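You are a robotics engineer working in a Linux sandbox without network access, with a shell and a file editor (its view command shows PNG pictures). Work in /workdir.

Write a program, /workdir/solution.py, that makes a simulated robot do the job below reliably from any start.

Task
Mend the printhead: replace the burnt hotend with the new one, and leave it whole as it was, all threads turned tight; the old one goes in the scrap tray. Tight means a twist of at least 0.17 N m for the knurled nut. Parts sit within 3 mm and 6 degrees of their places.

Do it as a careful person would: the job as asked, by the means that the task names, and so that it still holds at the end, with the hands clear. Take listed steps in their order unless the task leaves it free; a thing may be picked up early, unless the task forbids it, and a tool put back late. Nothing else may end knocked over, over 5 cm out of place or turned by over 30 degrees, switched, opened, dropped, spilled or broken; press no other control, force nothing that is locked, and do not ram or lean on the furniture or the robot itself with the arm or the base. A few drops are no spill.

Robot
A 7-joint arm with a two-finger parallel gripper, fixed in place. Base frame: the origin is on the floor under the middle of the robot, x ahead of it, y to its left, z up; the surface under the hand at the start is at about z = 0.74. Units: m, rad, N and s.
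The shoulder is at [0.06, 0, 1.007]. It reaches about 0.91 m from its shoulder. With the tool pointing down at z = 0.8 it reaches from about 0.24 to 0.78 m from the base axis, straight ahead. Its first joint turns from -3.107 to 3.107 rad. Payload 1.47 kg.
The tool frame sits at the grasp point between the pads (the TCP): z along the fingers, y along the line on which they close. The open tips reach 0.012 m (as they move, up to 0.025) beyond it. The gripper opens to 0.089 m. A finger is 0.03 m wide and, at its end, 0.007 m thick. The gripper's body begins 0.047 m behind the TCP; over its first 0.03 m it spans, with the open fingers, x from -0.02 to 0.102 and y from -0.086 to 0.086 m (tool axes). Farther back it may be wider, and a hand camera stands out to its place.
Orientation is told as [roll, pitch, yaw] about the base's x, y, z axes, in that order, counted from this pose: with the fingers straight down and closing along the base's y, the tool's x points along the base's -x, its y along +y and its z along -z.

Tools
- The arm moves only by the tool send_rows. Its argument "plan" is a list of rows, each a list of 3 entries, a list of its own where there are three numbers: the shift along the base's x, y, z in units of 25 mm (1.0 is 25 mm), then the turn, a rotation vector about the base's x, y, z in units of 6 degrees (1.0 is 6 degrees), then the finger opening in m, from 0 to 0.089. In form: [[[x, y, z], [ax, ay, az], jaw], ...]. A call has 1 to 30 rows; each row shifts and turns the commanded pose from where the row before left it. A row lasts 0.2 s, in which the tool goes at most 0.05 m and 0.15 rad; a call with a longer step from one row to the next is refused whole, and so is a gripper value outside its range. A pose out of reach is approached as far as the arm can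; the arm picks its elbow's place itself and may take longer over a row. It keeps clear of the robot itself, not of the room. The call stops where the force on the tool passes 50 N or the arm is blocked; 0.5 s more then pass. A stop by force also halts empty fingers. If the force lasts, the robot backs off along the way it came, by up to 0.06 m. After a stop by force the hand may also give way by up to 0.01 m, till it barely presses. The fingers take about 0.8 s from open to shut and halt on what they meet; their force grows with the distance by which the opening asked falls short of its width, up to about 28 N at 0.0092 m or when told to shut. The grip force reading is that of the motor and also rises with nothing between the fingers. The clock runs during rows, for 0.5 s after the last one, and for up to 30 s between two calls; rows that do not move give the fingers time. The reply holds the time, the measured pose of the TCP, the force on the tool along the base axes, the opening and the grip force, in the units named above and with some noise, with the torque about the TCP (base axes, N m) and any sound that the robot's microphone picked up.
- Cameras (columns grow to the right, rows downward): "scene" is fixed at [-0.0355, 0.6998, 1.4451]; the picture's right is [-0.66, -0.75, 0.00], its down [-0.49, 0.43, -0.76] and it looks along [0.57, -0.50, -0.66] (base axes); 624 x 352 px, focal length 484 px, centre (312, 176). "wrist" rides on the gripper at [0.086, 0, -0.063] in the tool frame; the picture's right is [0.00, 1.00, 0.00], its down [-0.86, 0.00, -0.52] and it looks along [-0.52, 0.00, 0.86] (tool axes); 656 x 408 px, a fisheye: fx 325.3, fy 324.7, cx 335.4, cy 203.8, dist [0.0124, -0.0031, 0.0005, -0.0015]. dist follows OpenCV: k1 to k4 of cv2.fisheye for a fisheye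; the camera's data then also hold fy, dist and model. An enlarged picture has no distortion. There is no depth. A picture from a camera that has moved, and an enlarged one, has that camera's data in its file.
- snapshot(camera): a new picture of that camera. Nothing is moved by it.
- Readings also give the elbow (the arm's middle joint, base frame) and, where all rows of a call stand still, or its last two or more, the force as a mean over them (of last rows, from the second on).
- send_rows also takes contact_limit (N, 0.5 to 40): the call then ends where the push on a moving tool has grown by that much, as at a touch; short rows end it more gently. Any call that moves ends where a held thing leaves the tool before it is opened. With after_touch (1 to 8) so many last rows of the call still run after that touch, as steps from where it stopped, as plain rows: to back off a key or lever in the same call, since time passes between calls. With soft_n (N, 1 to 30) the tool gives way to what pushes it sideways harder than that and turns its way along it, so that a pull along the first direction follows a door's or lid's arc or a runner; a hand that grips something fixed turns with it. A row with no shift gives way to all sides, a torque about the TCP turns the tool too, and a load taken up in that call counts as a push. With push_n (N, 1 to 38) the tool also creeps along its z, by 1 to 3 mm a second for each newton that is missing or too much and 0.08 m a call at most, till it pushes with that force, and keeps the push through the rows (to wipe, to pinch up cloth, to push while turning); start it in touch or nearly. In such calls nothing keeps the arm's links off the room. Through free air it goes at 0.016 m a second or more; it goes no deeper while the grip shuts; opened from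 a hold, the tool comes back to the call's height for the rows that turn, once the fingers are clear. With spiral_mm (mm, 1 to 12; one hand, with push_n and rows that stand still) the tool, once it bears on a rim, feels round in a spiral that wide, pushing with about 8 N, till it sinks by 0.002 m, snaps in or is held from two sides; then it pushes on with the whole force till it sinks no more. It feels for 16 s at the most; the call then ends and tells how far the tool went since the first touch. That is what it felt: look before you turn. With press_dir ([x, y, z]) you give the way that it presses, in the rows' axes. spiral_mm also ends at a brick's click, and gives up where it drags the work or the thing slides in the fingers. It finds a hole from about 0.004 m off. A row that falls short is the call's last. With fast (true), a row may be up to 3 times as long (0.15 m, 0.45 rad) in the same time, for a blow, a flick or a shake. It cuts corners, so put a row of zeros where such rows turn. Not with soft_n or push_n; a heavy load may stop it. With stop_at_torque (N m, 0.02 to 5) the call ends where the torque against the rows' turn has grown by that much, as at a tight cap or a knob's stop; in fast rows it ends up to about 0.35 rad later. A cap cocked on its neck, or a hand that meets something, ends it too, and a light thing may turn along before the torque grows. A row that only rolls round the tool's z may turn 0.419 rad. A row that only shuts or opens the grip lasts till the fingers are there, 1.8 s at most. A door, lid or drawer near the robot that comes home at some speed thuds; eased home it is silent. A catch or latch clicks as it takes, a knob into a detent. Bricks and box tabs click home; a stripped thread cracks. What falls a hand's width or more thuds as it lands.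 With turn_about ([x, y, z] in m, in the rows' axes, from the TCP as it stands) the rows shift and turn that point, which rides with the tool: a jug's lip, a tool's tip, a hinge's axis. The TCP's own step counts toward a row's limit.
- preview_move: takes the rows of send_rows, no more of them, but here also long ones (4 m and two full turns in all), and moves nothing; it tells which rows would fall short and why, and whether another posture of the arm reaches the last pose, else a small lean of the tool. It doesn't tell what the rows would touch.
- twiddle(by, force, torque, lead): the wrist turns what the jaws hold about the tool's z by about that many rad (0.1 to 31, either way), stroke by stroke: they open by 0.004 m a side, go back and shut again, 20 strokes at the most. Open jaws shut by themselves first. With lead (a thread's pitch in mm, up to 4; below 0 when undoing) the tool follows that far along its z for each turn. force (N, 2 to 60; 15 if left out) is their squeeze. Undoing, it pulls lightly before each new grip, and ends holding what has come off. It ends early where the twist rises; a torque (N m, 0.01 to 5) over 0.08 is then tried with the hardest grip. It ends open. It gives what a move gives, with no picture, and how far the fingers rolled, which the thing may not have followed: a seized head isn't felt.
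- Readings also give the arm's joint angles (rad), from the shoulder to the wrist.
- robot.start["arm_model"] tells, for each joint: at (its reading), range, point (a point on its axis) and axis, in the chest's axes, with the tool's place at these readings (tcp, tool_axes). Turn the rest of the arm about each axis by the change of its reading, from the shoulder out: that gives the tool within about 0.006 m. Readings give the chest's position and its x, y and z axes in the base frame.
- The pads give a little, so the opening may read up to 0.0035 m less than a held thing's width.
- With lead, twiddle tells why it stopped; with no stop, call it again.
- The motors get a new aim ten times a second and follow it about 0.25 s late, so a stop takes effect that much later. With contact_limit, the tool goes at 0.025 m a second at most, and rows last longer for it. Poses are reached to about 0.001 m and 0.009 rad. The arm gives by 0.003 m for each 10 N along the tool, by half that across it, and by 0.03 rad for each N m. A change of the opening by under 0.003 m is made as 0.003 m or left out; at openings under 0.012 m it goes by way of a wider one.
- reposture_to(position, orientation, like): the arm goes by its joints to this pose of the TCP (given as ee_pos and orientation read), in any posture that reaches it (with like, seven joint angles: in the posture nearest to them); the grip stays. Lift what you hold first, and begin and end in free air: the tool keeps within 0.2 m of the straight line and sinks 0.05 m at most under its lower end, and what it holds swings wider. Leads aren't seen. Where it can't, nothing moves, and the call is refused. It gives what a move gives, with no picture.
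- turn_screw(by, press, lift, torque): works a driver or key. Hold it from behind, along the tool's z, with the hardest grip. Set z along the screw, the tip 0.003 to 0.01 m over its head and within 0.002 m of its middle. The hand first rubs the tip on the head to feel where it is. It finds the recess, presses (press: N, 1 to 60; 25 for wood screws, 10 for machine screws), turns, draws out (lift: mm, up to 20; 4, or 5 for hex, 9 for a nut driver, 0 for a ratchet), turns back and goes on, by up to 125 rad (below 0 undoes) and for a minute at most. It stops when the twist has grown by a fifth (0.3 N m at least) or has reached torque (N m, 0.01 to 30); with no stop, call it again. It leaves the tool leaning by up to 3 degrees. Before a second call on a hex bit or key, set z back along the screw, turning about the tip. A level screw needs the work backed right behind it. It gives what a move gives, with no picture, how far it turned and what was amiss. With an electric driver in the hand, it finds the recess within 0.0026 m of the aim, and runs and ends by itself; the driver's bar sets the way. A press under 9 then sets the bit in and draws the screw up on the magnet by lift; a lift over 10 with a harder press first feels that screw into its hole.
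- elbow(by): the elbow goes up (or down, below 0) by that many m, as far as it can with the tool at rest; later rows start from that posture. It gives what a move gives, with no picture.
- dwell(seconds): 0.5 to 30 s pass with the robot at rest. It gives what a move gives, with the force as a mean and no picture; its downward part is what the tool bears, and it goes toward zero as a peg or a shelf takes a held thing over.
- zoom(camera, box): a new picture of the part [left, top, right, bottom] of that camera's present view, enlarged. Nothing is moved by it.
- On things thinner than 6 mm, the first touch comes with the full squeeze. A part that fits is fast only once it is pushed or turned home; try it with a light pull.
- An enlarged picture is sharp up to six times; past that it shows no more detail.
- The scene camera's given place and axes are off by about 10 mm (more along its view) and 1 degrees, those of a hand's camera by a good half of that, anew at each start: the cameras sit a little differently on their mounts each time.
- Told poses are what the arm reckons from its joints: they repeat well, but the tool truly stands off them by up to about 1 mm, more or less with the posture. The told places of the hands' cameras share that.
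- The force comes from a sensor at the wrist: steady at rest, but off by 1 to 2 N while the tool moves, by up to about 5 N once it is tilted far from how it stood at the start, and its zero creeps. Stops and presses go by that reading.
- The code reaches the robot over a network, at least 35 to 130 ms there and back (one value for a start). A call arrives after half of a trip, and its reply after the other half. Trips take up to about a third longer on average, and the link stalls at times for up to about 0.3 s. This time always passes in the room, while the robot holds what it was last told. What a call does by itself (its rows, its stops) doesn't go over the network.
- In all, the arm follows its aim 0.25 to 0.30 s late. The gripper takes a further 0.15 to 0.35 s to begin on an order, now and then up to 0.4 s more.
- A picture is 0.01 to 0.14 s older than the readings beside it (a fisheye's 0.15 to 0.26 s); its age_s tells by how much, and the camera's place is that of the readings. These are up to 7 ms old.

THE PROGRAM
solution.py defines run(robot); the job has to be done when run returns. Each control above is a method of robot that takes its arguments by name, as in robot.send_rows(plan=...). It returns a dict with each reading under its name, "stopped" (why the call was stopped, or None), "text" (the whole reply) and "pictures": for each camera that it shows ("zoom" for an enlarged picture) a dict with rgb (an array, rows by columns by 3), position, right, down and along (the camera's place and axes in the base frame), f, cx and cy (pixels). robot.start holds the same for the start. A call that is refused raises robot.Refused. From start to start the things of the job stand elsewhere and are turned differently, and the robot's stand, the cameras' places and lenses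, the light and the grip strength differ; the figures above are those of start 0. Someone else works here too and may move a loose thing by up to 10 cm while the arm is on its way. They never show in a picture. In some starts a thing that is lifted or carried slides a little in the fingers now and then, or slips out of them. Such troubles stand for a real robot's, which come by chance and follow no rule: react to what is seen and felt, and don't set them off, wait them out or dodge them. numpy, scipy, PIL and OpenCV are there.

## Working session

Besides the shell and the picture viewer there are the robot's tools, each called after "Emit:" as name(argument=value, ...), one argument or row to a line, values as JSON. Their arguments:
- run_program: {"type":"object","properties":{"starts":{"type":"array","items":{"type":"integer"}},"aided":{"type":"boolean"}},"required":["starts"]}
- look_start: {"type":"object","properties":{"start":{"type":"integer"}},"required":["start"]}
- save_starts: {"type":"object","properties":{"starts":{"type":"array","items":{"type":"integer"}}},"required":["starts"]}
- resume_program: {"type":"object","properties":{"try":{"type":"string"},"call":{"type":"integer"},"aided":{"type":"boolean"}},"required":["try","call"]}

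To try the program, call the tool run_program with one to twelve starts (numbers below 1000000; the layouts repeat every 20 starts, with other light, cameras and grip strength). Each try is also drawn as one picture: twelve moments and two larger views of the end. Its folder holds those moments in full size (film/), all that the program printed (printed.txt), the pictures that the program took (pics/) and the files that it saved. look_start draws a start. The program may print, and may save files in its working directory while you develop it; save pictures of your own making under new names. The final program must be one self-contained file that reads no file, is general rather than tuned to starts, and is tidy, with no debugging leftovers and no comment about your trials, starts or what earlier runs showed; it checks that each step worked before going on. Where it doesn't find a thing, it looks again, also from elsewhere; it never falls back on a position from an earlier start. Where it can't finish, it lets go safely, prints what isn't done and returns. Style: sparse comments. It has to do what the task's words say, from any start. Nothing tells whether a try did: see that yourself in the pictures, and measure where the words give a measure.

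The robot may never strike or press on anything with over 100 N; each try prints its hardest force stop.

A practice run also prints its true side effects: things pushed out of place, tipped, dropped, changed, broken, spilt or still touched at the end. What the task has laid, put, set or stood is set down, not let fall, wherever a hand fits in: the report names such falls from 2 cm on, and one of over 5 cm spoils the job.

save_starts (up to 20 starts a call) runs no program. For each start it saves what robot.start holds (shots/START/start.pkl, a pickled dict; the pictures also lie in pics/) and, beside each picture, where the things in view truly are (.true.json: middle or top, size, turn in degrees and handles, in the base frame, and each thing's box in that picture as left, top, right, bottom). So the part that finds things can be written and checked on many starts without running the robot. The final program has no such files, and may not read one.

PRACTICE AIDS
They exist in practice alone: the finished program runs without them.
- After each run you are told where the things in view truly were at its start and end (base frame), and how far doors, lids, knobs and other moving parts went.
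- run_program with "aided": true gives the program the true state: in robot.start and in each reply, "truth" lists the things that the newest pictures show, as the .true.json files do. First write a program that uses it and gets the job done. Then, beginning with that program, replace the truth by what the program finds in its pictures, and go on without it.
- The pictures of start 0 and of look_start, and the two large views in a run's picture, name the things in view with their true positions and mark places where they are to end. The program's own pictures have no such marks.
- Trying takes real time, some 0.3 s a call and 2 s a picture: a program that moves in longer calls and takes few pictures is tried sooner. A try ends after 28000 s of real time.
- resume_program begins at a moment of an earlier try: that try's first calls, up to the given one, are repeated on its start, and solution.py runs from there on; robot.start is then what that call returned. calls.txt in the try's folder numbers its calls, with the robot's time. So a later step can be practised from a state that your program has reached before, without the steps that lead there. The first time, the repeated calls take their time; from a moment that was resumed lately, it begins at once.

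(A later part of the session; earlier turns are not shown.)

```bash
cd /workdir && cat src/things.py src/bench.py src/arm.py src/main.py
```

```text
# Things

DOWN = np.diag([-1.0, 1.0, -1.0])


def hand(x, y, z, yaw=0.0, lean=0.0):
    """A pose of the tool; a lean lifts its camera."""
    return Pose((x, y, z), rot(z=yaw) @ DOWN @ rot(y=lean))


class Grip:
    """The tool's pose in a thing's axes. Its use is to "seat" the thing, to "turn" it over or just to "move" it.

    The thing is taken with its axis `up` upward and laid down with `then` upward.
    """

    def __init__(self, use, cost, pose, width, up, then, rolls):
        self.use, self.cost, self.pose, self.width, self.up, self.then = use, cost, pose, width, up, then
        self.opening, self.rolls = width + 11 * MM, rolls

    def squared(self, pose):
        """A thing that rolls about its y is gripped from above however it has rolled."""
        return pose * Pose(R=rot(y=np.arctan2(pose.R[2, 0], pose.R[2, 2]))) if self.rolls else pose

    def suits(self, pose):
        return self.squared(pose).R[2] @ self.up > np.cos(40 * DEG)

    def tool(self, pose, above=0.0):
        return self.squared(pose) * self.pose.shifted(above * self.up)


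class Thing:
    """Looks the same every 1/turns of a turn; seat is its place on the fixture, entry the way down to it."""

    def __init__(self, name, shape, turns, seat=None, entry=0.0, rolls=False):
        self.name, self.shape, self.seat, self.entry, self.rolls = name, shape, seat, entry, rolls
        self.symmetries = [at(yaw=2 * PI * k / turns) for k in range(turns)]
        self.yaws = np.arange(0, 2 * PI / turns, 15 * DEG)
        self.ups, self.grips = [Z], []
        self.pose = self.last_seen = None

    def lose(self, pose):
        """Its pose is no longer known; that one was the last."""
        self.pose, self.last_seen = None, pose(self.shape.middle)

    def twins(self, pose):
        return [pose * symmetry for symmetry in self.symmetries]

    def resting(self, up=Z):
        """Its pose on a floor through the origin, that axis upward."""
        return Pose((0, 0, -(self.shape.corners @ up).min()), righting(up))

    def levelled(self, pose):
        """The nearest pose in which it lies flat on the table."""
        up = max((s.R @ up for up in self.ups for s in self.symmetries), key=lambda up: pose.R[2] @ up)
        R = righting(pose.R @ up) @ pose.R
        x, y, _ = pose(self.shape.middle) - R @ self.shape.middle
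        return Pose((x, y, TABLE + self.resting(up).p[2]), R)

    def add_grip(self, use, cost, point, width, up=Z, side=-X, lean=0, turn=0, depth=4):
        """The tips go that deep past the point and the camera stands on that side; in mm and degrees."""
        reach, then = tip_reach(width * MM), np.cos(turn * DEG) * up + np.sin(turn * DEG) * side
        axes = np.c_[side, np.cross(side, up), -up] @ rot(y=lean * DEG)
        pose = Pose(np.array(point) * MM, axes) * at(z=depth * MM - reach)
        for axis, way in ((up, up), (then, side * (turn > 0))):
            clearance = (pose([(-0.0155, 0, reach), (0.0155, 0, reach)]) @ axis).min() + self.resting(axis).p[2]
            pose = pose.shifted(way * max(0, 2 * MM - clearance))
        if pose.inv(self.shape.corners)[:, 2].min() > -0.04:
            self.grips += [Grip(use, cost + abs(s.yaw), s * pose, width * MM, s.R @ up, s.R @ then, self.rolls)
                           for s in self.symmetries]

    def add_spare_grips(self, point, size, falls=(), lean=30, turn=90):
        """For a thing that has fallen; falls pairs each axis that may then be up with the one to turn up next."""
        def add(use, cost, point, up, side, *posture):
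            across = np.abs(np.cross(up, side))
            if across @ size < 70:
                point = point * (1 - across) + self.shape.middle / MM * across
                self.add_grip(use, cost + across @ size / 10, point, across @ size, up, side, *posture)

        for up, then in falls:
            self.ups.append(up)
            add("turn", 0, point, up, then, -lean, turn)
        for up, side, along, depth, tip in product(self.ups, (X, -X, Y, -Y, Z, -Z), (0, -9, 9), (4, 0), (0, 15, 30, -15)):
            if up @ side == 0:
                add("move", 60 + abs(along) + abs(tip) - 8 * (depth - 4), point + along * side, up, side, tip, 0, depth)


def make_things():
    cradle = at(0, -7.3 * MM, 29 * MM)
    nuts = [Thing("nut", nut_shape(), 12, at(side * STUD_X * MM, 0, 66 * MM), 4.5 * MM) for side in (1, -1)]
    cover = Thing("fan cover", cover_shape(), 2, at(z=50 * MM), 27 * MM)
    fan = Thing("fan", fan_shape(), 4, at(z=46 * MM), 4 * MM)
    clamp = Thing("clamp", clamp_shape(), 2, at(z=18 * MM), 59 * MM)
    burnt = Thing("burnt hotend", hotend_shape("dark", "other"), 1, cradle, rolls=True)
    new = Thing("new hotend", hotend_shape("blue", "other"), 1, cradle, 12 * MM, rolls=True)
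    for thing, height, width in ((nuts[0], 8, 25), (nuts[1], 8, 25), (cover, 8.6, 46), (fan, 11.2, 40), (clamp, 27.6, 46)):
        for lean in (0, 15):
            thing.add_grip("seat", lean, (0, 0, height + lean / 10), width, lean=lean)
    for hotend, best in ((burnt, 20), (new, 0)):
        # By the heater block, which squares it between the fingers.
        for lean in (0, 10, 20):
            hotend.add_grip("seat", abs(lean - best) / 10, (0, -24, 0), 18, side=Y, lean=lean)
        for lean in (0, -10):
            hotend.add_grip("move", 30 - lean / 10, (0, -24, 0), 18, side=-Y, lean=lean)
        hotend.add_spare_grips(np.array((0, 8, 0)), (22, 61, 22))
    flat, tall = [(-Z, X), (X, Z)], [(-Z, X), (X, Z), (Y, X)]
    for nut in nuts:
        nut.add_spare_grips(np.array((0, 0, 8.5)), (25, 25, 14), flat, 20, 75)
    cover.add_spare_grips(np.array((30, 8, 8)), (84, 46, 16), tall)
    fan.add_spare_grips(np.array((8, 0, 7.5)), (40, 40, 15), flat)
    clamp.add_spare_grips(np.array((30, 8, 16)), (84, 46, 32), tall)
    return nuts, cover, fan, clamp, burnt, new, Thing("scrap tray", tray_shape(), 2)
# The bench

CELL = 2 * MM
LEAFLET_SLOPE, LEAFLET_TOP, CLUTTER_TOP = 2.8, 0.275, 0.012


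def patch(x0, x1, y0, y1, z, step):
    xs, ys = (np.linspace(a, b, int((b - a) / step) + 2) for a, b in ((x0, x1), (y0, y1)))
    return np.array([(x, y, z) for x in xs for y in ys])


@lru_cache(maxsize=None)
def finger_points(opening):
    """The undersides of the fingers, in the tool's axes."""
    boxes = [(pts.min(0), pts.max(0)) for pts in finger_shape(opening).hulls]
    return np.concatenate([patch(a[0], b[0], a[1], b[1], b[2], 3.5 * MM) for a, b in boxes])


@lru_cache(maxsize=None)
def body_points(opening):
    """The undersides of the gripper's body, its camera and the wrist, in the tool's axes."""
    half = opening / 2 + 0.042
    return np.r_[patch(-0.02, 0.02, -half, half, -0.047, 5 * MM), patch(0.02, 0.102, -0.025, 0.025, -0.047, 5 * MM),
                 patch(-0.04, 0.07, -0.05, 0.05, -0.077, 10 * MM), patch(-0.06, -0.04, -0.02, 0.02, -0.095, 10 * MM),
                 np.concatenate([level(circle(r), z) for r, z in ((0.06, -0.16), (0.09, -0.2), (0.12, -0.247))])]


def box_points(shape):
    """Points on the faces of the box round a shape."""
    low, high = shape.corners.min(0), shape.corners.max(0)
    pts = np.array(list(product(*(np.linspace(a, b, int((b - a) / (5 * MM)) + 2) for a, b in zip(low, high)))))
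    return pts[((pts == low) | (pts == high)).any(1)]


def grow(cells, by):
    return cv2.dilate(cells, cv2.getStructuringElement(cv2.MORPH_ELLIPSE, (2 * round(by / CELL) + 1,) * 2))


class Bench:
    """Where the mat is bare and how high everything else stands, on cells in the fixture's axes."""

    def __init__(self, frame, views, bodies):
        self.frame = frame * at(-0.46, -0.3)
        v, u = np.mgrid[0:0.64:CELL, 0:0.92:CELL]
        self.cells = self.frame(np.stack([u, v, 0 * u], -1))
        mat = sum(view.sample(view.colours["mat"], view.project(self.cells)) > 0.5 for view in views) > 0
        known = grow(self.relief(bodies), 6 * MM) > 0
        labels, _ = ndimage.label(ndimage.binary_opening(mat, iterations=2) | known)
        region = np.isin(labels, labels[known])
        self.bare = mat & region
        self.clutter = ndimage.binary_fill_holes(region) & ~region
        # Whatever lies behind the mat is taken for the leaflet, which leans back.
        seen = ndimage.binary_erosion(region.any(0), iterations=20)
        foot = np.interp(u[0], u[0, seen], (v * region).max(0)[seen])
        self.leaflet = ((v - ndimage.grey_closing(foot, 45)) * LEAFLET_SLOPE).clip(0, LEAFLET_TOP)

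    def index(self, pts):
        return np.round(self.frame.inv(pts)[..., :2] / CELL).astype(np.int32)

    def read(self, cells, pts):
        ij = self.index(pts)
        return cells[ij[..., 1].clip(0, cells.shape[0] - 1), ij[..., 0].clip(0, cells.shape[1] - 1)]

    def relief(self, bodies, shorter=1.0):
        """The heights of the bodies' solids, or of those that are shorter than that."""
        tops = np.zeros(self.cells.shape[:2], np.float32)
        hulls = [pose(pts) for shape, pose in bodies for pts in shape.hulls if np.ptp(pts[:, 2]) < shorter]
        for pts in sorted(hulls, key=lambda pts: pts[:, 2].max()):
            cv2.fillConvexPoly(tops, cv2.convexHull(self.index(pts)), float(pts[:, 2].max() - TABLE))
        return tops

    def heights(self, bodies):
        clutter = ndimage.binary_opening(self.clutter, np.ones((6, 6)))
        tops = np.maximum(self.relief(bodies), np.maximum(self.leaflet, clutter * CLUTTER_TOP))
        return tops.astype(np.float32) + TABLE

    def headroom(self, heights, pts):
        return (pts[:, 2] - self.read(heights, pts)).min()

    def room(self, bodies):
        """Each cell's distance from anything that is not bare mat."""
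        return ndimage.distance_transform_edt(self.bare & (self.relief(bodies) == 0)) * CELL

    def seen(self, view, bodies):
        """The cells on which the picture shows mat, and those on which it shows neither mat nor a known body."""
        px = view.project(self.cells)
        shown = view.inside(px, 6) & ~view.sample(view.silhouette(bodies), px)
        mat = view.sample(view.colours["mat"], px) > 0.5
        return shown & mat, ndimage.binary_opening(shown & ~mat, iterations=2)

    def update(self, view, bodies):
        mat, other = self.seen(view, bodies)
        taken, freed = other & self.bare, mat & (self.clutter | ndimage.binary_fill_holes(self.bare))
        self.bare = self.bare & ~taken | freed
        self.clutter = (self.clutter | taken) & ~freed & (grow(self.relief(bodies), 4 * MM) == 0)
# The arm

WRIST_RANGE = 2.75
ARM_LENGTH, HAND_LENGTH, WRIST_OFFSET = 0.649, 0.247, 0.076


def heading(tool):
    return Pose(R=tool.R @ DOWN).yaw


def wrist_angle(tool):
    """About where the last joint stands when the elbow is up."""
    return wrap(azimuth(tool.p) - heading(tool) - PI)


def leans_far(tool):
    return tool.R[2, 2] > -0.8


def leg(start, goal, step):
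    """Poses from the start to the goal, turning the way that the last joint allows."""
    turn = wrap(heading(goal) - heading(start))
    wrist = wrist_angle(start) + wrap(azimuth(goal.p) - azimuth(start.p)) - turn
    if abs(wrist) > PI and abs(turn) > 0.2:
        turn += 2 * PI * np.sign(wrist)
    shift, lean = goal.p - start.p, rotvec(rot(z=-turn) @ goal.R @ start.R.T)
    n = int(max(np.linalg.norm(shift) / step, (abs(turn) + np.linalg.norm(lean)) / 0.14)) + 1
    return [Pose(start.p + shift * k, rot(z=turn * k) @ rot(*lean * k) @ start.R) for k in np.arange(1, n + 1) / n]


class Arm:
    """Keeps the commanded pose (aim) and the last readings."""

    def __init__(self, robot):
        self.robot, self.now = robot, robot.start
        self.aim, self.jaw = self.pose, min(0.089, self.width)
        self.mount = Mount(robot.start["pictures"]["wrist"], self.pose)
        self.lens = View(robot.start["pictures"]["wrist"])
        self.shoulder = np.array(robot.start["chest position"]) + robot.start["arm_model"]["point"][1]

    @property
    def pose(self):
        return Pose(self.now["ee_pos"], Rotation.from_euler("xyz", self.now["orientation"]).as_matrix() @ DOWN)

    @property
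    def width(self):
        return self.now["gripper_width"]

    @property
    def stopped(self):
        return self.now["stopped"] or ""

    def reaches(self, tool):
        d = self.shoulder - tool((0, 0, -HAND_LENGTH))
        along = d @ tool.R[:, 2]
        stretch = np.hypot(np.sqrt(d @ d - along ** 2) - WRIST_OFFSET, along)
        # The hand can lean far only across the arm.
        least, most = (0.9, 2.3) if leans_far(tool) else (0, WRIST_RANGE)
        return 0.2 < stretch < ARM_LENGTH - 0.012 and least <= abs(wrist_angle(tool)) < most

    def call(self, name, **args):
        """Runs one of the robot's own motions."""
        self.now = getattr(self.robot, name)(**args)
        self.aim = self.pose

    def line(self, goal, step):
        """Poses from the aim to the goal. The hand takes on and gives up a steep lean on the spot."""
        stops = [self.aim, goal]
        if np.linalg.norm(self.aim.to(goal)[3:]) > 0.5:
            stops[1:1] = [hand(*tool.p, heading(tool)) for tool in stops if leans_far(tool)]
        return [tool for a, b in zip(stops, stops[1:]) for tool in leg(a, b, step)]

    def follow(self, poses, hold=0, **limits):
        """True if the tool went all the way."""
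        poses = poses + poses[-1:] * hold
        for k in range(0, len(poses), 30):
            part = poses[k:k + 30]
            steps = [a.to(b) for a, b in zip([self.aim] + part, part)]
            plan = [[(d[:3] / 0.025).tolist(), (d[3:] / (6 * DEG)).tolist(), float(self.jaw)] for d in steps]
            self.now = self.robot.send_rows(plan=plan, **limits)
            if self.stopped or "out of reach" in self.now["text"]:
                self.aim = self.pose
                return False
            self.aim = part[-1]
        return True

    def move(self, goal, step=0.02, hold=0, **limits):
        return self.follow(self.line(goal, step), hold, **limits)

    def lift(self, dz, step=0.01, **limits):
        return self.move(self.aim.raised(dz), step, **limits)

    def roll(self, angle, step=0.4, **limits):
        n = int(abs(angle) / step) + 1
        return self.follow([self.aim * at(yaw=angle * k / n) for k in range(1, n + 1)], **limits)

    def set_jaw(self, opening):
        if opening != self.jaw:
            self.jaw = opening
            self.follow([self.aim])

    def settle(self, goal, within=0.25 * MM):
        """Shifts the aim until the measured pose is level with the goal."""
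        for gain in (0.8, 0.6, 0.6, 0.5, 0.5):
            miss = self.pose.to(goal)
            if np.hypot(*miss[:2]) < within and abs(miss[2]) < MM and np.linalg.norm(miss[3:]) < within / 0.03:
                break
            self.move(self.aim.moved(miss * gain))

    def view(self, reply):
        return View(next(iter(reply["pictures"].values())), self.mount, self.now["ee_pos"], self.width)

    def snapshot(self):
        return self.view(self.robot.snapshot(camera="wrist"))

    def zoom(self, point, radius):
        camera, lens = self.pose * self.mount.pose, self.lens
        half = np.clip(lens.pic["f"] * radius / np.linalg.norm(point - camera.p), 40, lens.h / 2 - 1)
        x, y = lens.project(point, camera).clip(half, (lens.w - half, lens.h - half))
        box = [int(v) for v in (x - half, y - half, x + half, y + half)]
        return self.view(self.robot.zoom(camera="wrist", box=box))
def run(robot):
    job = Job(robot)
    steps = [("find the printhead", job.get_bearings)]
    steps += [(f"take off the {p.name}", job.take_off, p) for p in (*job.nuts, job.cover, job.fan, job.clamp)]
    steps += [("put the burnt hotend in the scrap tray", job.discard, job.burnt)]
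    steps += [(f"fit the {p.name}", job.mount, p) for p in (job.new, job.clamp, job.fan, job.cover)]
    steps += [("screw a nut on tight", job.screw_on, nut) for nut in job.nuts]
    try:
        while steps:
            job.persist(*steps[0][1:])
            steps.pop(0)
        print("The hotend is replaced and both nuts are tight.")
    except (Unfinished, robot.Refused) as trouble:
        print(f"Stopped: {trouble}. Not done: {'; '.join(step[0] for step in steps)}.")
    if job.bench:
        job.persist(job.withdraw)
```

```bash
cd /workdir && sed -n 1,330p src/job.py
```

```text
# The job

ON_STUD = (0.2 * MM, 0.2 * MM, 3 * MM, 0.003, 0.003, 0.001)
IN_HAND = (4 * MM, 0.6 * MM, 3 * MM, 0.005, 0.06, 0.01)
NUT_IN_HAND = (0.2 * MM, 0.3 * MM, 3 * MM, 0.001, 0.001, 0.001)
SEATED = (3 * MM, 3 * MM, 3 * MM, 0.05, 0.05, 0.05)
SURE, CERTAIN = 0.5, 0.7
HOVER, ROOMY, THREAD, PITCH = 35 * MM, 15 * MM, 6.2 * MM, MM
SNUG, TIGHT, LEAST_TIGHT = 0.16, 0.28, 0.21
NUDGES = np.array([(0, 0, 0), (0, 0, 0), (0, 1, 0), (0, -1, 0), (1, 0, 0), (-1, 0, 0)]) * MM


class Job:
    def __init__(self, robot):
        self.robot, self.arm = robot, Arm(robot)
        self.nuts, self.cover, self.fan, self.clamp, self.burnt, self.new, self.tray = make_things()
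        self.fixture = Thing("fixture", fixture_shape(), 1)
        self.things = [self.fixture, *self.nuts, self.cover, self.fan, self.clamp, self.burnt, self.new, self.tray]
        self.bench = self.held = self.grip = self.in_hand = None
        self.tried_places = []

    def persist(self, step, *args):
        """Begins a step again after a setback, with less liking for the grip that was used."""
        for _ in range(8):
            try:
                return step(*args)
            except Setback as setback:
                reason = setback
                if self.grip:
                    self.grip.cost += 10
        raise Unfinished(reason)

    def bodies(self, *but):
        return [(t.shape, t.pose) for t in self.things if t.pose and t is not self.held and t not in but]

    def load(self):
        return [(self.held.shape, self.arm.pose * self.in_hand)] if self.held else []

    def seat(self, thing):
        return self.fixture.pose * thing.seat

    def over(self, x, y, z, yaw):
        return self.fixture.pose * hand(x, y, z, yaw * DEG)

    # Moving

    def fits(self, tool, opening, heights, margin=4 * MM):
        """Whether the hand can stand there with that opening."""
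        opening = round(opening, 3)
        return (self.arm.reaches(tool) and self.bench.headroom(heights, tool(finger_points(opening))) > 0.5 * MM
                and self.bench.headroom(heights, tool(body_points(opening))) > margin)

    def travel(self, goal, opening=None):
        """Up, across and down to the goal, as low as the things on the way allow."""
        arm = self.arm
        if abs(arm.now["joint angles"][2]) > (1.4 if self.held else 1.0):
            self.swing_to(self.over(0, -0.12, 0.32, -90))
        widths = {round(w, 3) for w in (arm.width, opening or arm.width)}
        points = [f(w) for w in widths for f in (finger_points, body_points)]
        if self.held:
            points.append(self.in_hand(box_points(self.held.shape)))
        points, heights = np.concatenate(points), grow(self.bench.heights(self.bodies()), 6 * MM)
        way = [arm.aim] + arm.line(Pose((*goal.p[:2], arm.aim.p[2]), goal.R), 0.015)
        need = np.array([tool.p[2] - self.bench.headroom(heights, tool(points)) + 8 * MM for tool in way])
        ramp = np.linspace(arm.aim.p[2], goal.p[2], len(way))
        if self.held:
            ramp[1:-1] = ramp.min()
        need = np.maximum(need, ramp)
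        k = np.arange(len(way))
        need = (need - 0.012 * (np.abs(k[:, None] - k) - 1).clip(0)).max(1)
        went = need[0] < arm.aim.p[2] + MM or arm.lift(need[0] - arm.aim.p[2])
        arm.jaw = opening or arm.jaw
        went = went and arm.follow([tool.raised(z - tool.p[2]) for tool, z in zip(way, need)][1:], hold=1)
        if went and arm.aim.p[2] > goal.p[2] + MM:
            went = arm.move(goal, 0.01, hold=1, contact_limit=8)
        if np.linalg.norm(arm.pose.p - arm.aim.p) > 1.5 * MM:
            arm.aim = arm.pose
        self.check_hold()
        if not went:
            raise Setback(f"the arm was stopped on its way: {arm.stopped or 'out of reach'}")

    # Finding

    def look(self, point=None, radius=None):
        """A hand picture, enlarged about the point if one is given."""
        view = self.arm.snapshot() if point is None else self.arm.zoom(point, radius)
        view.blind += self.load()
        return view

    def find_printhead(self):
        shape = printhead_shape([*self.nuts, self.cover, self.clamp])
        places = grid(0.85, 6 * MM) + (0, 0, TABLE)
        places = places[np.abs(np.hypot(places[:, 0], places[:, 1]) - 0.55) < 0.3]

        def candidates(view):
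            found = hunt(view, shape, places, np.arange(24) * 15 * DEG)[:1]
            # Of its two like sides, the nozzle's is the one toward the robot.
            return [(score, pose if pose.R[:, 1] @ pose.p > 0 else pose.turned(PI)) for score, pose in found]

        def lookouts():
            seen = [c for pic in self.robot.start["pictures"].values() for c in candidates(View(pic))]
            for _, pose in sorted(seen, key=lambda c: -c[0]):
                yield pose * hand(-0.02, -0.12, 0.29)
            for angle in np.array((30, 60, 0, -30, -60, 90)) * DEG:
                yield at(yaw=angle) * hand(0.42, 0, TABLE + 0.33, -PI / 2)

        for tool in lookouts():
            try:
                self.swing_to(tool)
            except self.robot.Refused:
                continue
            for score, pose in candidates(self.arm.snapshot()):
                if score > 0.12:
                    self.fixture.pose = pose
                    return shape
        raise Unfinished("the printhead was not found")

    def swing_to(self, tool):
        """Goes to a high pose with the elbow up, which leaves the wrist free to turn."""
        arm = self.arm
        if arm.aim.p[2] < TABLE + 0.32:
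            arm.lift(TABLE + 0.32 - arm.aim.p[2], 0.03)
        arm.call("reposture_to", position=tool.p.tolist(), orientation=[0, 0, float(heading(tool))],
                 like=[float(azimuth(tool.p)), 0, 0, 1.9, 0, 1.4, float(wrist_angle(tool))])
        arm.aim = tool
        arm.move(tool, hold=1)

    def get_bearings(self):
        """Finds the fixture, the hand camera's true place, the tray, the new hotend and the free mat."""
        arm, shape = self.arm, self.find_printhead()
        surveys = []
        for x, yaw in ((0.08, 0), (-0.08, -180)):
            arm.move(self.over(x, -0.04, 0.27, yaw), 0.03, hold=2)
            surveys.append(arm.snapshot())
        arm.mount.cast = np.mean([view.mat_colour[:2] for view in surveys], 0) - MAT_CHROMA
        self.bench = Bench(self.fixture.pose, surveys, [(shape, self.fixture.pose)])
        views = []
        for x, y, yaw in ((0, 0, -180), (0, -0.02, -90), (0.03, -0.04, 0), (-0.02, 0.01, 0)):
            self.travel(self.over(x, y, 0.14, yaw))
            views.append(arm.zoom(self.fixture.pose((0, 0, 0.03)), 0.1))
        support, self.fixture.pose = fit_mount(views, shape, self.fixture.pose)
        if support < 0.7:
            raise Setback("the printhead could not be made out from close by")
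        for part in (*self.nuts, self.cover, self.fan, self.clamp, self.burnt):
            part.pose = self.seat(part)
        places = self.bench.cells[::2, ::2][self.bench.relief(self.bodies())[::2, ::2] == 0]
        for thing in (self.tray, self.new):
            found = [f for view in surveys for f in hunt(view, thing.shape, places + thing.resting().p, thing.yaws)]
            thing.pose = max([(0.05, None), *found], key=lambda f: f[0])[1]
            thing.last_seen = self.fixture.pose.p
        self.bench = Bench(self.fixture.pose, surveys, self.bodies())

    def sight(self, thing, guess, reach=10 * MM):
        """The thing's pose from a close picture, or None if it is not about there."""
        shape, others = thing.shape, self.bodies(thing)
        view = self.look(guess(shape.middle), max(0.07, shape.radius + 0.025))
        turns = (0,) if thing in self.nuts and abs(guess.R[2, 2]) > 0.9 else np.arange(-9, 10, 3) * DEG
        pose, _ = best_shift(view, shape, [guess.turned(a) for a in turns], grid(reach, 0.8 * MM), others)
        pose = slide([view], shape, pose, others)
        return pose if view.support(shape, pose, others) > SURE else None

    def best_grip(self, thing, pose):
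        heights = self.bench.heights(self.bodies(thing))
        options = [(grip.cost + extra, margin, grip) for grip in thing.grips if grip.suits(pose)
                   for extra, margin in ((0, ROOMY), (20, 4 * MM))]
        return next((grip for _, margin, grip in sorted(options, key=lambda o: o[0])
                     if self.fits(grip.tool(pose), grip.opening, heights, margin)), None)

    def inspect(self, thing, guess):
        """Goes over the guessed place and looks. True if the thing is there."""
        thing.pose, grip = guess, self.best_grip(thing, guess)
        if grip:
            self.grip = grip
            self.travel(grip.tool(guess, HOVER), grip.opening)
        else:
            self.travel(self.lookout(guess.p, 0.13))
        thing.lose(guess)
        thing.pose = self.sight(thing, guess)
        return thing.pose is not None

    def lookout(self, point, height, turn=0.0):
        """A pose from which the hand camera shows that point."""
        for back in np.arange(0, 0.3, 0.02):
            tool = at(*point[:2], 0, azimuth(point)) * hand(-back, 0, TABLE + height, turn - PI / 2)
            if self.arm.reaches(tool):
                break
        return tool.raised(max(0, 0.02 - self.bench.headroom(self.bench.leaflet + TABLE, tool(body_points(0.089)))))

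    def locate(self, thing):
        """Leaves the hand over the thing, its pose fresh. Looks further afield if it has gone."""
        if thing.pose and self.inspect(thing, thing.pose):
            return
        tools = [self.lookout(thing.last_seen, 0.22)]
        tools += [self.over(x, y, 0.27, yaw) for x, y, yaw in ((0.08, -0.04, 0), (-0.08, -0.04, -180),
                                                               (0, -0.1, -90), (0.12, -0.1, -150), (-0.12, -0.1, -30))]
        tried, doubtful = [], []
        for tool in filter(self.arm.reaches, tools):
            self.travel(tool, 0.089)
            for place in self.leads(thing, self.look(), tried):
                support, pose = self.recognise(thing, place)
                if support < CERTAIN:
                    doubtful.append((support, pose))
                elif self.inspect(thing, pose):
                    return
        support, pose = max([(0, None), *doubtful], key=lambda fit: fit[0])
        if support < SURE or not self.inspect(thing, pose):
            raise Setback(f"the {thing.name} was not found")

    def leads(self, thing, view, tried):
        """Places not yet tried that show the thing's colour or something new on the mat, the likeliest first."""
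        bench, bodies = self.bench, self.bodies()
        tops = bench.cells + (bench.relief(bodies, STUD_LENGTH) + 8 * MM)[..., None] * Z
        alike = view.silhouette([(t.shape, t.pose) for t in self.things if t.pose and t.name == thing.name])
        own = view.sample(view.colours[thing.shape.colour] * ~alike, view.project(tops))
        strange = bench.seen(view, bodies)[1] & (bench.bare | bench.clutter)
        clues = ndimage.gaussian_filter((own + strange) * (bench.leaflet == 0), thing.shape.radius / 2.5 / CELL)

        def distance(place):
            return np.linalg.norm((tops - place)[..., :2], axis=2)

        scores = (clues + 0.15) * np.exp(-distance(thing.last_seen) / 0.15) * (np.abs(distance(0) - 0.56) < 0.28)
        for _ in range(2):
            for place in tried:
                scores[distance(place) < 0.035] = 0
            tried.append(tops.reshape(-1, 3)[scores.argmax()])
            yield tried[-1]

    def recognise(self, thing, place):
        """The support and the pose of the thing, however it lies, from two pictures of that place."""
        bench, others, views = self.bench, self.bodies(), []
        for turn in (-0.7, 0.7):
            self.travel(self.lookout(place, max(0.14, place[2] - TABLE + 0.11), turn))
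            views.append(self.look(place, max(0.08, thing.shape.radius + 0.035)))
        floor = bench.relief(others, STUD_LENGTH) + TABLE
        seats = [self.seat(thing).raised(THREAD * (thing in self.nuts))] if thing.seat else []
        support, pose = identify(views, thing, place, lambda pts: pts[..., 2] - bench.read(floor, pts), others, seats)
        for view in views:
            bench.update(view, others + [(thing.shape, pose)] * int(support > SURE))
        return support, pose

    # Taking hold

    def approach(self, thing):
        """Brings the open fingers round the thing."""
        arm = self.arm
        self.locate(thing)
        grip = self.best_grip(thing, thing.pose)
        if not grip:
            raise Setback(f"the fingers have no room at the {thing.name}")
        goal, self.grip = grip.tool(thing.pose), grip
        if np.abs(arm.aim.to(goal)[3:]).max() > 0.2 or abs(arm.jaw - grip.opening) > MM:
            self.travel(grip.tool(thing.pose, HOVER), grip.opening)
        arm.move(grip.tool(thing.pose, HOVER - 8 * MM))
        if not arm.move(goal, 5 * MM, hold=1, contact_limit=6):
            self.misgrip(thing, f"the fingers met something at the {thing.name}")
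        pose = self.sight(thing, thing.pose, 4 * MM)
        if not pose or np.linalg.norm(pose.p - thing.pose.p) > 2.5 * MM:
            raise Setback(f"the {thing.name} has moved")
        thing.pose = pose
        arm.settle(grip.tool(pose))

    def misgrip(self, thing, reason):
        """Backs away, so that the thing is looked at anew."""
        self.arm.set_jaw(self.grip.opening)
        self.arm.move(self.grip.tool(thing.pose, HOVER), 0.01)
        thing.lose(thing.pose)
        raise Setback(reason)

    def pick(self, thing):
        arm = self.arm
        self.approach(thing)
        arm.set_jaw(0)
        if abs(arm.width - self.grip.width) > 3 * MM:
            self.misgrip(thing, f"the {thing.name} was not gripped well")
        x, _, z = arm.pose.inv(thing.pose.p)
        self.held, self.in_hand = thing, Pose((x, self.grip.pose.inv.p[1], z), self.grip.pose.inv.R)
        arm.lift(6 * MM, 2 * MM)
        self.check_hold()

    def fetch(self, part):
        """Takes the part as its seat needs it, after laying it out anew as often as that takes."""
        for _ in range(7):
            if self.held:
                self.park()
            self.pick(part)
            if self.grip.use == "seat" and self.grip.squared(part.pose).tilt < 4 * DEG:
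                return
        raise Setback(f"the {part.name} could not be taken the right way up")

    def check_hold(self):
        thing = self.held
        if thing and ("left the tool" in self.arm.stopped or self.arm.width < self.grip.width - 4 * MM):
            self.held, self.tried_places = None, []
            thing.lose(self.arm.pose * self.in_hand)
            raise Setback(f"the {thing.name} slipped out of the fingers")

    def regard(self):
        """Measures how the held thing sits in the fingers."""
        shape, guess = self.held.shape, self.arm.pose * self.in_hand
        view = self.arm.zoom(guess(shape.middle), max(0.06, shape.radius + 0.015))
        tool, pivot = view.tool, at(z=18 * MM)
        tilts, shifts, spread = range(-12, 13, 3), grid(7 * MM, 0.7 * MM)[:, (0, 2, 1)], IN_HAND
        if self.held in self.nuts:
            # A nut is too small to tell its distance, so it is taken to slide straight down.
            tilts, shifts, spread = (0,), shifts[shifts[:, 0] == 0], NUT_IN_HAND
        poses = [tool * pivot * Pose(R=rot(y=a * DEG)) * pivot.inv * self.in_hand for a in tilts]
        pose, _ = best_shift(view, shape, poses, shifts @ tool.R.T, self.bodies())
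        pose = refine([view], shape, pose, spread, self.bodies(), tool.R)
        if view.support(shape, pose, self.bodies()) > SURE:
            self.in_hand = tool.inv * pose
        return view

    # Putting down

    def touch_down(self, goal, beyond, force=2.5):
        """Lowers the held thing till it bears on something; tells how far above the goal that was."""
        arm = self.arm
        arm.lift(goal.p[2] - beyond - arm.pose.p[2], MM, contact_limit=force)
        self.check_hold()
        return arm.pose.p[2] - goal.p[2]

    def let_go(self, pose):
        self.arm.set_jaw(self.grip.opening)
        self.held.pose, self.held, self.tried_places = pose, None, []
        self.arm.lift(HOVER, hold=1)

    def lay(self, target):
        goal = target * self.in_hand.inv
        self.arm.move(goal.raised(5 * MM), 4 * MM, contact_limit=5)
        self.check_hold()
```

```bash
cd /workdir && sed -n 331,600p src/job.py
```

```text
        if self.touch_down(goal, 8 * MM) > 4 * MM:
            raise Setback(f"something is in the way of the {self.held.name}")
        self.let_go(self.held.levelled(target) if self.grip.use == "turn" else target)

    def free_place(self):
        """A pose on the bare mat at which the held thing can be left and taken up again."""
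        thing, bench, home = self.held, self.bench, self.fixture.pose
        hands = [(finger_shape(round(t.grips[0].opening, 3)), t.grips[0].tool(t.pose))
                 for t in self.things if t.grips and t.pose and t is not thing]
        whole = [(t.shape, self.seat(t)) for t in (self.clamp, self.cover, *self.nuts)]
        room, heights = bench.room(self.bodies() + hands), bench.heights(self.bodies() + whole)
        cells = bench.cells[::4, ::4][room[::4, ::4] > 0.02]
        far = np.linalg.norm(cells - home.p, axis=1) + sum(
            np.linalg.norm((cells - place)[:, :2], axis=1) < 0.04 for place in self.tried_places)
        fingers = self.in_hand.inv(finger_points(round(self.grip.opening, 3)))
        footprint = np.r_[box_points(thing.shape)[::3], fingers[::7]]
        rest, options = thing.resting(self.grip.then), []
        for turn in np.array((0, 180, 90, -90, 45, -45, 135, -135)) * DEG:
            pose = at(yaw=home.yaw + turn) * rest
            gaps = bench.read(room, cells[:, None] + pose(footprint)).min(1)
            costs = far + 10 * (0.02 - gaps).clip(0) + 0.1 * (turn != 0)
            options += [(costs[k], pose.shifted(cells[k])) for k in np.argsort(costs)[:300] if gaps[k] > 3 * MM]
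        onward = [grip for grip in thing.grips if grip.use != "move" and grip.suits(rest)]
        for _, pose in sorted(options, key=lambda o: o[0]):
            if self.fits(pose * self.in_hand.inv, self.grip.opening, heights, ROOMY) and any(
                    self.fits(grip.tool(thing.levelled(pose)), grip.opening, heights, ROOMY) for grip in onward):
                return pose
        raise Unfinished(f"there is no room for the {thing.name}")

    def park(self):
        thing = self.held
        for _ in range(4):
            target = self.free_place()
            self.tried_places.append(target.p)
            self.travel((target * self.in_hand.inv).raised(0.03))
            self.regard()
            self.bench.update(self.look(), self.bodies())
            if self.bench.read(self.bench.room(self.bodies()), target(box_points(thing.shape))).min() > 0:
                return self.lay(target)
        raise Setback(f"no bare place was found for the {thing.name}")

    def scrap(self):
        """Lays the held hotend in the tray, as near to its middle as the arm reaches."""
        tray, thing = self.tray, self.held
        self.locate(tray)
        heights = self.bench.heights(self.bodies())
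        options = [(np.linalg.norm(shift) + 0.003 * abs(wrist_angle(pose * self.in_hand.inv)), pose)
                   for shift in grid(0.025, 0.005) for yaw in np.arange(24) * 15 * DEG
                   for pose in [tray.pose * at(*shift[:2], 4 * MM, yaw) * thing.resting()]]
        walls = grow(heights, 6 * MM)
        for _, target in sorted(options, key=lambda o: o[0]):
            goal = target * self.in_hand.inv
            if self.bench.headroom(walls, target(box_points(thing.shape))) > -MM and self.fits(
                    goal, self.grip.opening, walls - MM):
                self.travel(goal.raised(0.035))
                self.regard()
                seen = self.sight(tray, tray.pose)
                if not seen or np.linalg.norm(seen.p - tray.pose.p) > 6 * MM:
                    raise Setback("the scrap tray has moved")
                return self.lay(target)
        raise Unfinished("the scrap tray is out of reach")

    def put_in(self):
        """Lowers the held part into its seat, a nut onto the start of its thread, and lets go."""
        arm, thing = self.arm, self.held
        heights = self.bench.heights(self.bodies())
        seats = thing.twins(self.seat(thing).raised(THREAD * (thing in self.nuts)))
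        target = next((s for s in seats if self.fits(s * self.in_hand.inv, self.grip.opening, heights)), None)
        if not target:
            raise Setback(f"the {thing.name} cannot be put in as it is held")
        self.travel((target * self.in_hand.inv).raised(thing.entry + 8 * MM))
        for attempt in range(6):
            seat = self.as_seen(self.regard(), self.clamp if thing is self.fan else self.fixture) * target
            gap = (self.tuck_in if thing is self.fan else self.lower_in)(seat, attempt)
            if gap < 1.5 * MM:
                return self.let_go(target)
            arm.lift(thing.entry + 4 * MM - gap, 3 * MM)
            self.check_hold()
        raise Setback(f"the {thing.name} did not go in")

    def as_seen(self, view, base):
        """The small shift and turn by which this picture shows the base off its known pose."""
        others = self.bodies(base) + self.load()
        pose = slide([view], base.shape, base.pose, others)
        return pose * base.pose.inv if view.support(base.shape, pose, others) > 0.7 else Pose()

    def lower_in(self, seat, attempt):
        """Straight down; tells how far above the seat the part came to rest."""
        arm, thing = self.arm, self.held
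        goal = seat * self.in_hand.inv
        above = goal.shifted(seat.R @ NUDGES[attempt]).raised(thing.entry + 3 * MM)
        arm.move(above, 4 * MM)
        arm.settle(above)
        if self.touch_down(goal, 3 * MM, 4) > 1.5 * MM and thing is not self.new:
            arm.call("send_rows", plan=[[[0, 0, 0], [0, 0, 0], 0.0]] * 3, push_n=8, spiral_mm=2)
            self.check_hold()
        return arm.pose.p[2] - goal.p[2]

    def tuck_in(self, seat, attempt):
        """One corner first, against the two walls there, then level; tells the gap that is left."""
        arm, tool = self.arm, self.in_hand.inv
        corner = (seat * at(yaw=PI / 4 + attempt * PI / 2)).R[:, 0]
        tilted = Pose(seat.p, rot(*np.cross((0, 0, 5 * DEG), corner)) @ seat.R)
        start, goal = tilted.shifted(-2.2 * MM * corner) * tool, seat * tool
        arm.move(start.raised(self.held.entry + 4 * MM), 4 * MM)
        self.touch_down(start, MM)
        arm.move(arm.aim.shifted(4.4 * MM * corner), MM)
        arm.move(goal.shifted(2 * MM * corner).raised(MM), 0.7 * MM, contact_limit=12)
        arm.move(goal.raised(arm.aim.p[2] - goal.p[2]), MM)
        return self.touch_down(goal, 3 * MM, 4)

    # Threads

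    def nut_height(self, nut):
        """How far above its seat the nut is on its stud, or None if it is not there."""
        seat, others = self.seat(nut), self.bodies(nut)
        view = self.arm.zoom(seat((0, 0, 0.01)), 0.06)
        shifts = np.array([(x, y, z) for x, y, _ in grid(0.5 * MM, 0.5 * MM) for z in np.arange(-1, 13, 0.4) * MM])
        pose, _ = best_shift(view, nut.shape, [seat], shifts, others)
        pose = refine([view], nut.shape, pose, ON_STUD, others)
        if view.support(nut.shape, pose, others) > SURE:
            nut.pose = seat.raised(pose.p[2] - seat.p[2])
            return pose.p[2] - seat.p[2]
        return None

    def arc(self, nut):
        """The headings between which the hand has room to turn the nut, in the tightening direction."""
        heights, arcs = self.bench.heights(self.bodies(nut)), []
        for side in (-1, 1):
            yaws = azimuth(nut.pose.p) - PI - side * np.arange(2.5, 0.05, -0.1)
            tools = [hand(*self.seat(nut)(nut.grips[0].pose.p), yaw) for yaw in yaws]
            room = np.minimum.accumulate([self.bench.headroom(heights, tool(body_points(0.036))) for tool in tools])
            free = yaws[room > min(0.03, room[8] - MM)]
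            arcs.append((len(free) + room[len(free) - 1] if room[8] > 0.01 else 0, free.max(), free.min()))
        score, first, last = max(arcs)
        if not score:
            raise Unfinished("the hand has no room to turn a nut")
        return first, last

    def round_nut(self, nut, yaw):
        return hand(*nut.pose(nut.grips[0].pose.p), yaw)

    def on_stud(self, nut):
        if not nut.pose:
            self.locate(nut)
        if np.linalg.norm(nut.pose.p - self.seat(nut).p) > 0.01:
            return False
        self.grip = nut.grips[0]
        self.travel(self.grip.tool(self.seat(nut), HOVER), self.grip.opening)
        return self.nut_height(nut) is not None

    def stroke(self, nut, start, end, step, torque=None):
        """Grips the nut and turns it from one heading to the other. False if the torque was reached."""
        arm, way = self.arm, np.sign(start - end)
        goal = self.round_nut(nut, start)
        arm.set_jaw(self.grip.opening)
        arm.roll(wrap(heading(arm.aim) - start + way * 0.8) - way * 0.8)
        arm.settle(goal, 0.7 * MM)
        idle = arm.now["ft_torque"][2]
        arm.set_jaw(0)
        if abs(arm.width - self.grip.width) > 2 * MM:
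            arm.set_jaw(self.grip.opening)
            raise Setback("a nut is not on its stud")
        arm.lift(-way * 1.3 * MM)
        limit = {"stop_at_torque": max(0.1, torque + idle - arm.now["ft_torque"][2])} if torque else {}
        went = arm.roll(start - end, step, **limit)
        if not went and "torque" not in arm.stopped:
            arm.set_jaw(self.grip.opening)
            raise Setback(f"the hand could not turn a nut: {arm.stopped}")
        rise = (heading(arm.pose) - start + way * 0.8 + PI) % (2 * PI) - PI - way * 0.8
        height = np.clip(nut.pose.p[2] - self.seat(nut).p[2] + rise / (2 * PI) * PITCH, 0, THREAD)
        nut.pose = self.seat(nut).raised(height)
        return went

    def step_round(self, nut, yaw):
        goal = self.round_nut(nut, yaw)
        self.travel(goal.raised(0.02), self.grip.opening)
        if not self.arm.move(goal, 4 * MM, contact_limit=6):
            raise Setback("the fingers met something at a nut")

    def unscrew(self, nut):
        """Ends with the nut in the fingers."""
        arm, (first, last) = self.arm, self.arc(nut)
        self.step_round(nut, last)
        for count in range(1, 60):
            self.stroke(nut, last, first, 0.4)
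            if nut.pose.p[2] - self.seat(nut).p[2] > THREAD - 1.5 * MM:
                self.held, self.in_hand = nut, arm.pose.inv * nut.pose.raised(MM)
                if arm.lift(4 * MM, MM, contact_limit=4):
                    self.in_hand = self.grip.pose.inv
                    return self.check_hold()
                self.held = None
            if count % 6 == 0:
                arm.set_jaw(self.grip.opening)
                self.nut_height(nut)
        arm.set_jaw(self.grip.opening)
        raise Setback("a nut did not come off")

    def tighten(self, nut):
        arm, (first, last) = self.arm, self.arc(nut)
        self.step_round(nut, first)
        torque = TIGHT
        for count in range(1, 60):
            near = nut.pose.p[2] - self.seat(nut).p[2] < 1.2 * MM
            free = self.stroke(nut, first, last, 0.12 if near else 0.4, SNUG)
            tight = not free and not self.stroke(nut, first, first - 0.7, 0.03, torque)
            if near and not free:
                # A weak grip may slip below the torque asked for.
                torque = max(LEAST_TIGHT, torque - 0.02)
            if tight or count % 6 == 0:
                arm.set_jaw(self.grip.opening)
                height = self.nut_height(nut)
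                if tight and height is not None and height < 1.5 * MM:
                    return
                if tight:
                    raise Setback("a nut jams before it is home")
        arm.set_jaw(self.grip.opening)
        raise Setback("a nut did not get tight")

    # Steps; each can be begun again after a setback

    def take_off(self, part):
        if not self.held:
            if part in self.nuts and self.on_stud(part):
                self.unscrew(part)
            else:
                self.pick(part)
        self.park()

    def discard(self, part):
        if not self.held:
            self.locate(part)
            if self.in_tray(part):
                return
            self.pick(part)
        self.scrap()
        self.locate(part)
        if not self.in_tray(part):
            raise Setback(f"the {part.name} is not in the tray")

    def in_tray(self, thing):
        return self.tray.pose and (np.abs(self.tray.pose.inv(thing.pose.p)[:2]) < (0.05, 0.04)).all()

    def mount(self, part):
        self.fetch(part)
        self.put_in()
        view = self.arm.zoom(part.pose(part.shape.middle), 0.07)
        pose = refine([view], part.shape, part.pose, SEATED, self.bodies(part))
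        miss = part.pose.to(pose)
        if (view.support(part.shape, pose, self.bodies(part)) < SURE or np.linalg.norm(miss[:3]) > 2.5 * MM
                or np.linalg.norm(miss[3:]) > 5 * DEG):
            raise Setback(f"the {part.name} does not sit right")

    def screw_on(self, nut):
        if self.held or not self.on_stud(nut):
            self.fetch(nut)
            self.put_in()
            if self.nut_height(nut) is None:
                raise Setback("a nut did not stay on its stud")
        self.tighten(nut)

    def withdraw(self):
        """Sets down whatever is held and takes the hand away."""
        if self.held:
            self.park()
        self.travel(self.over(0, -0.08, 0.25, 0))
```

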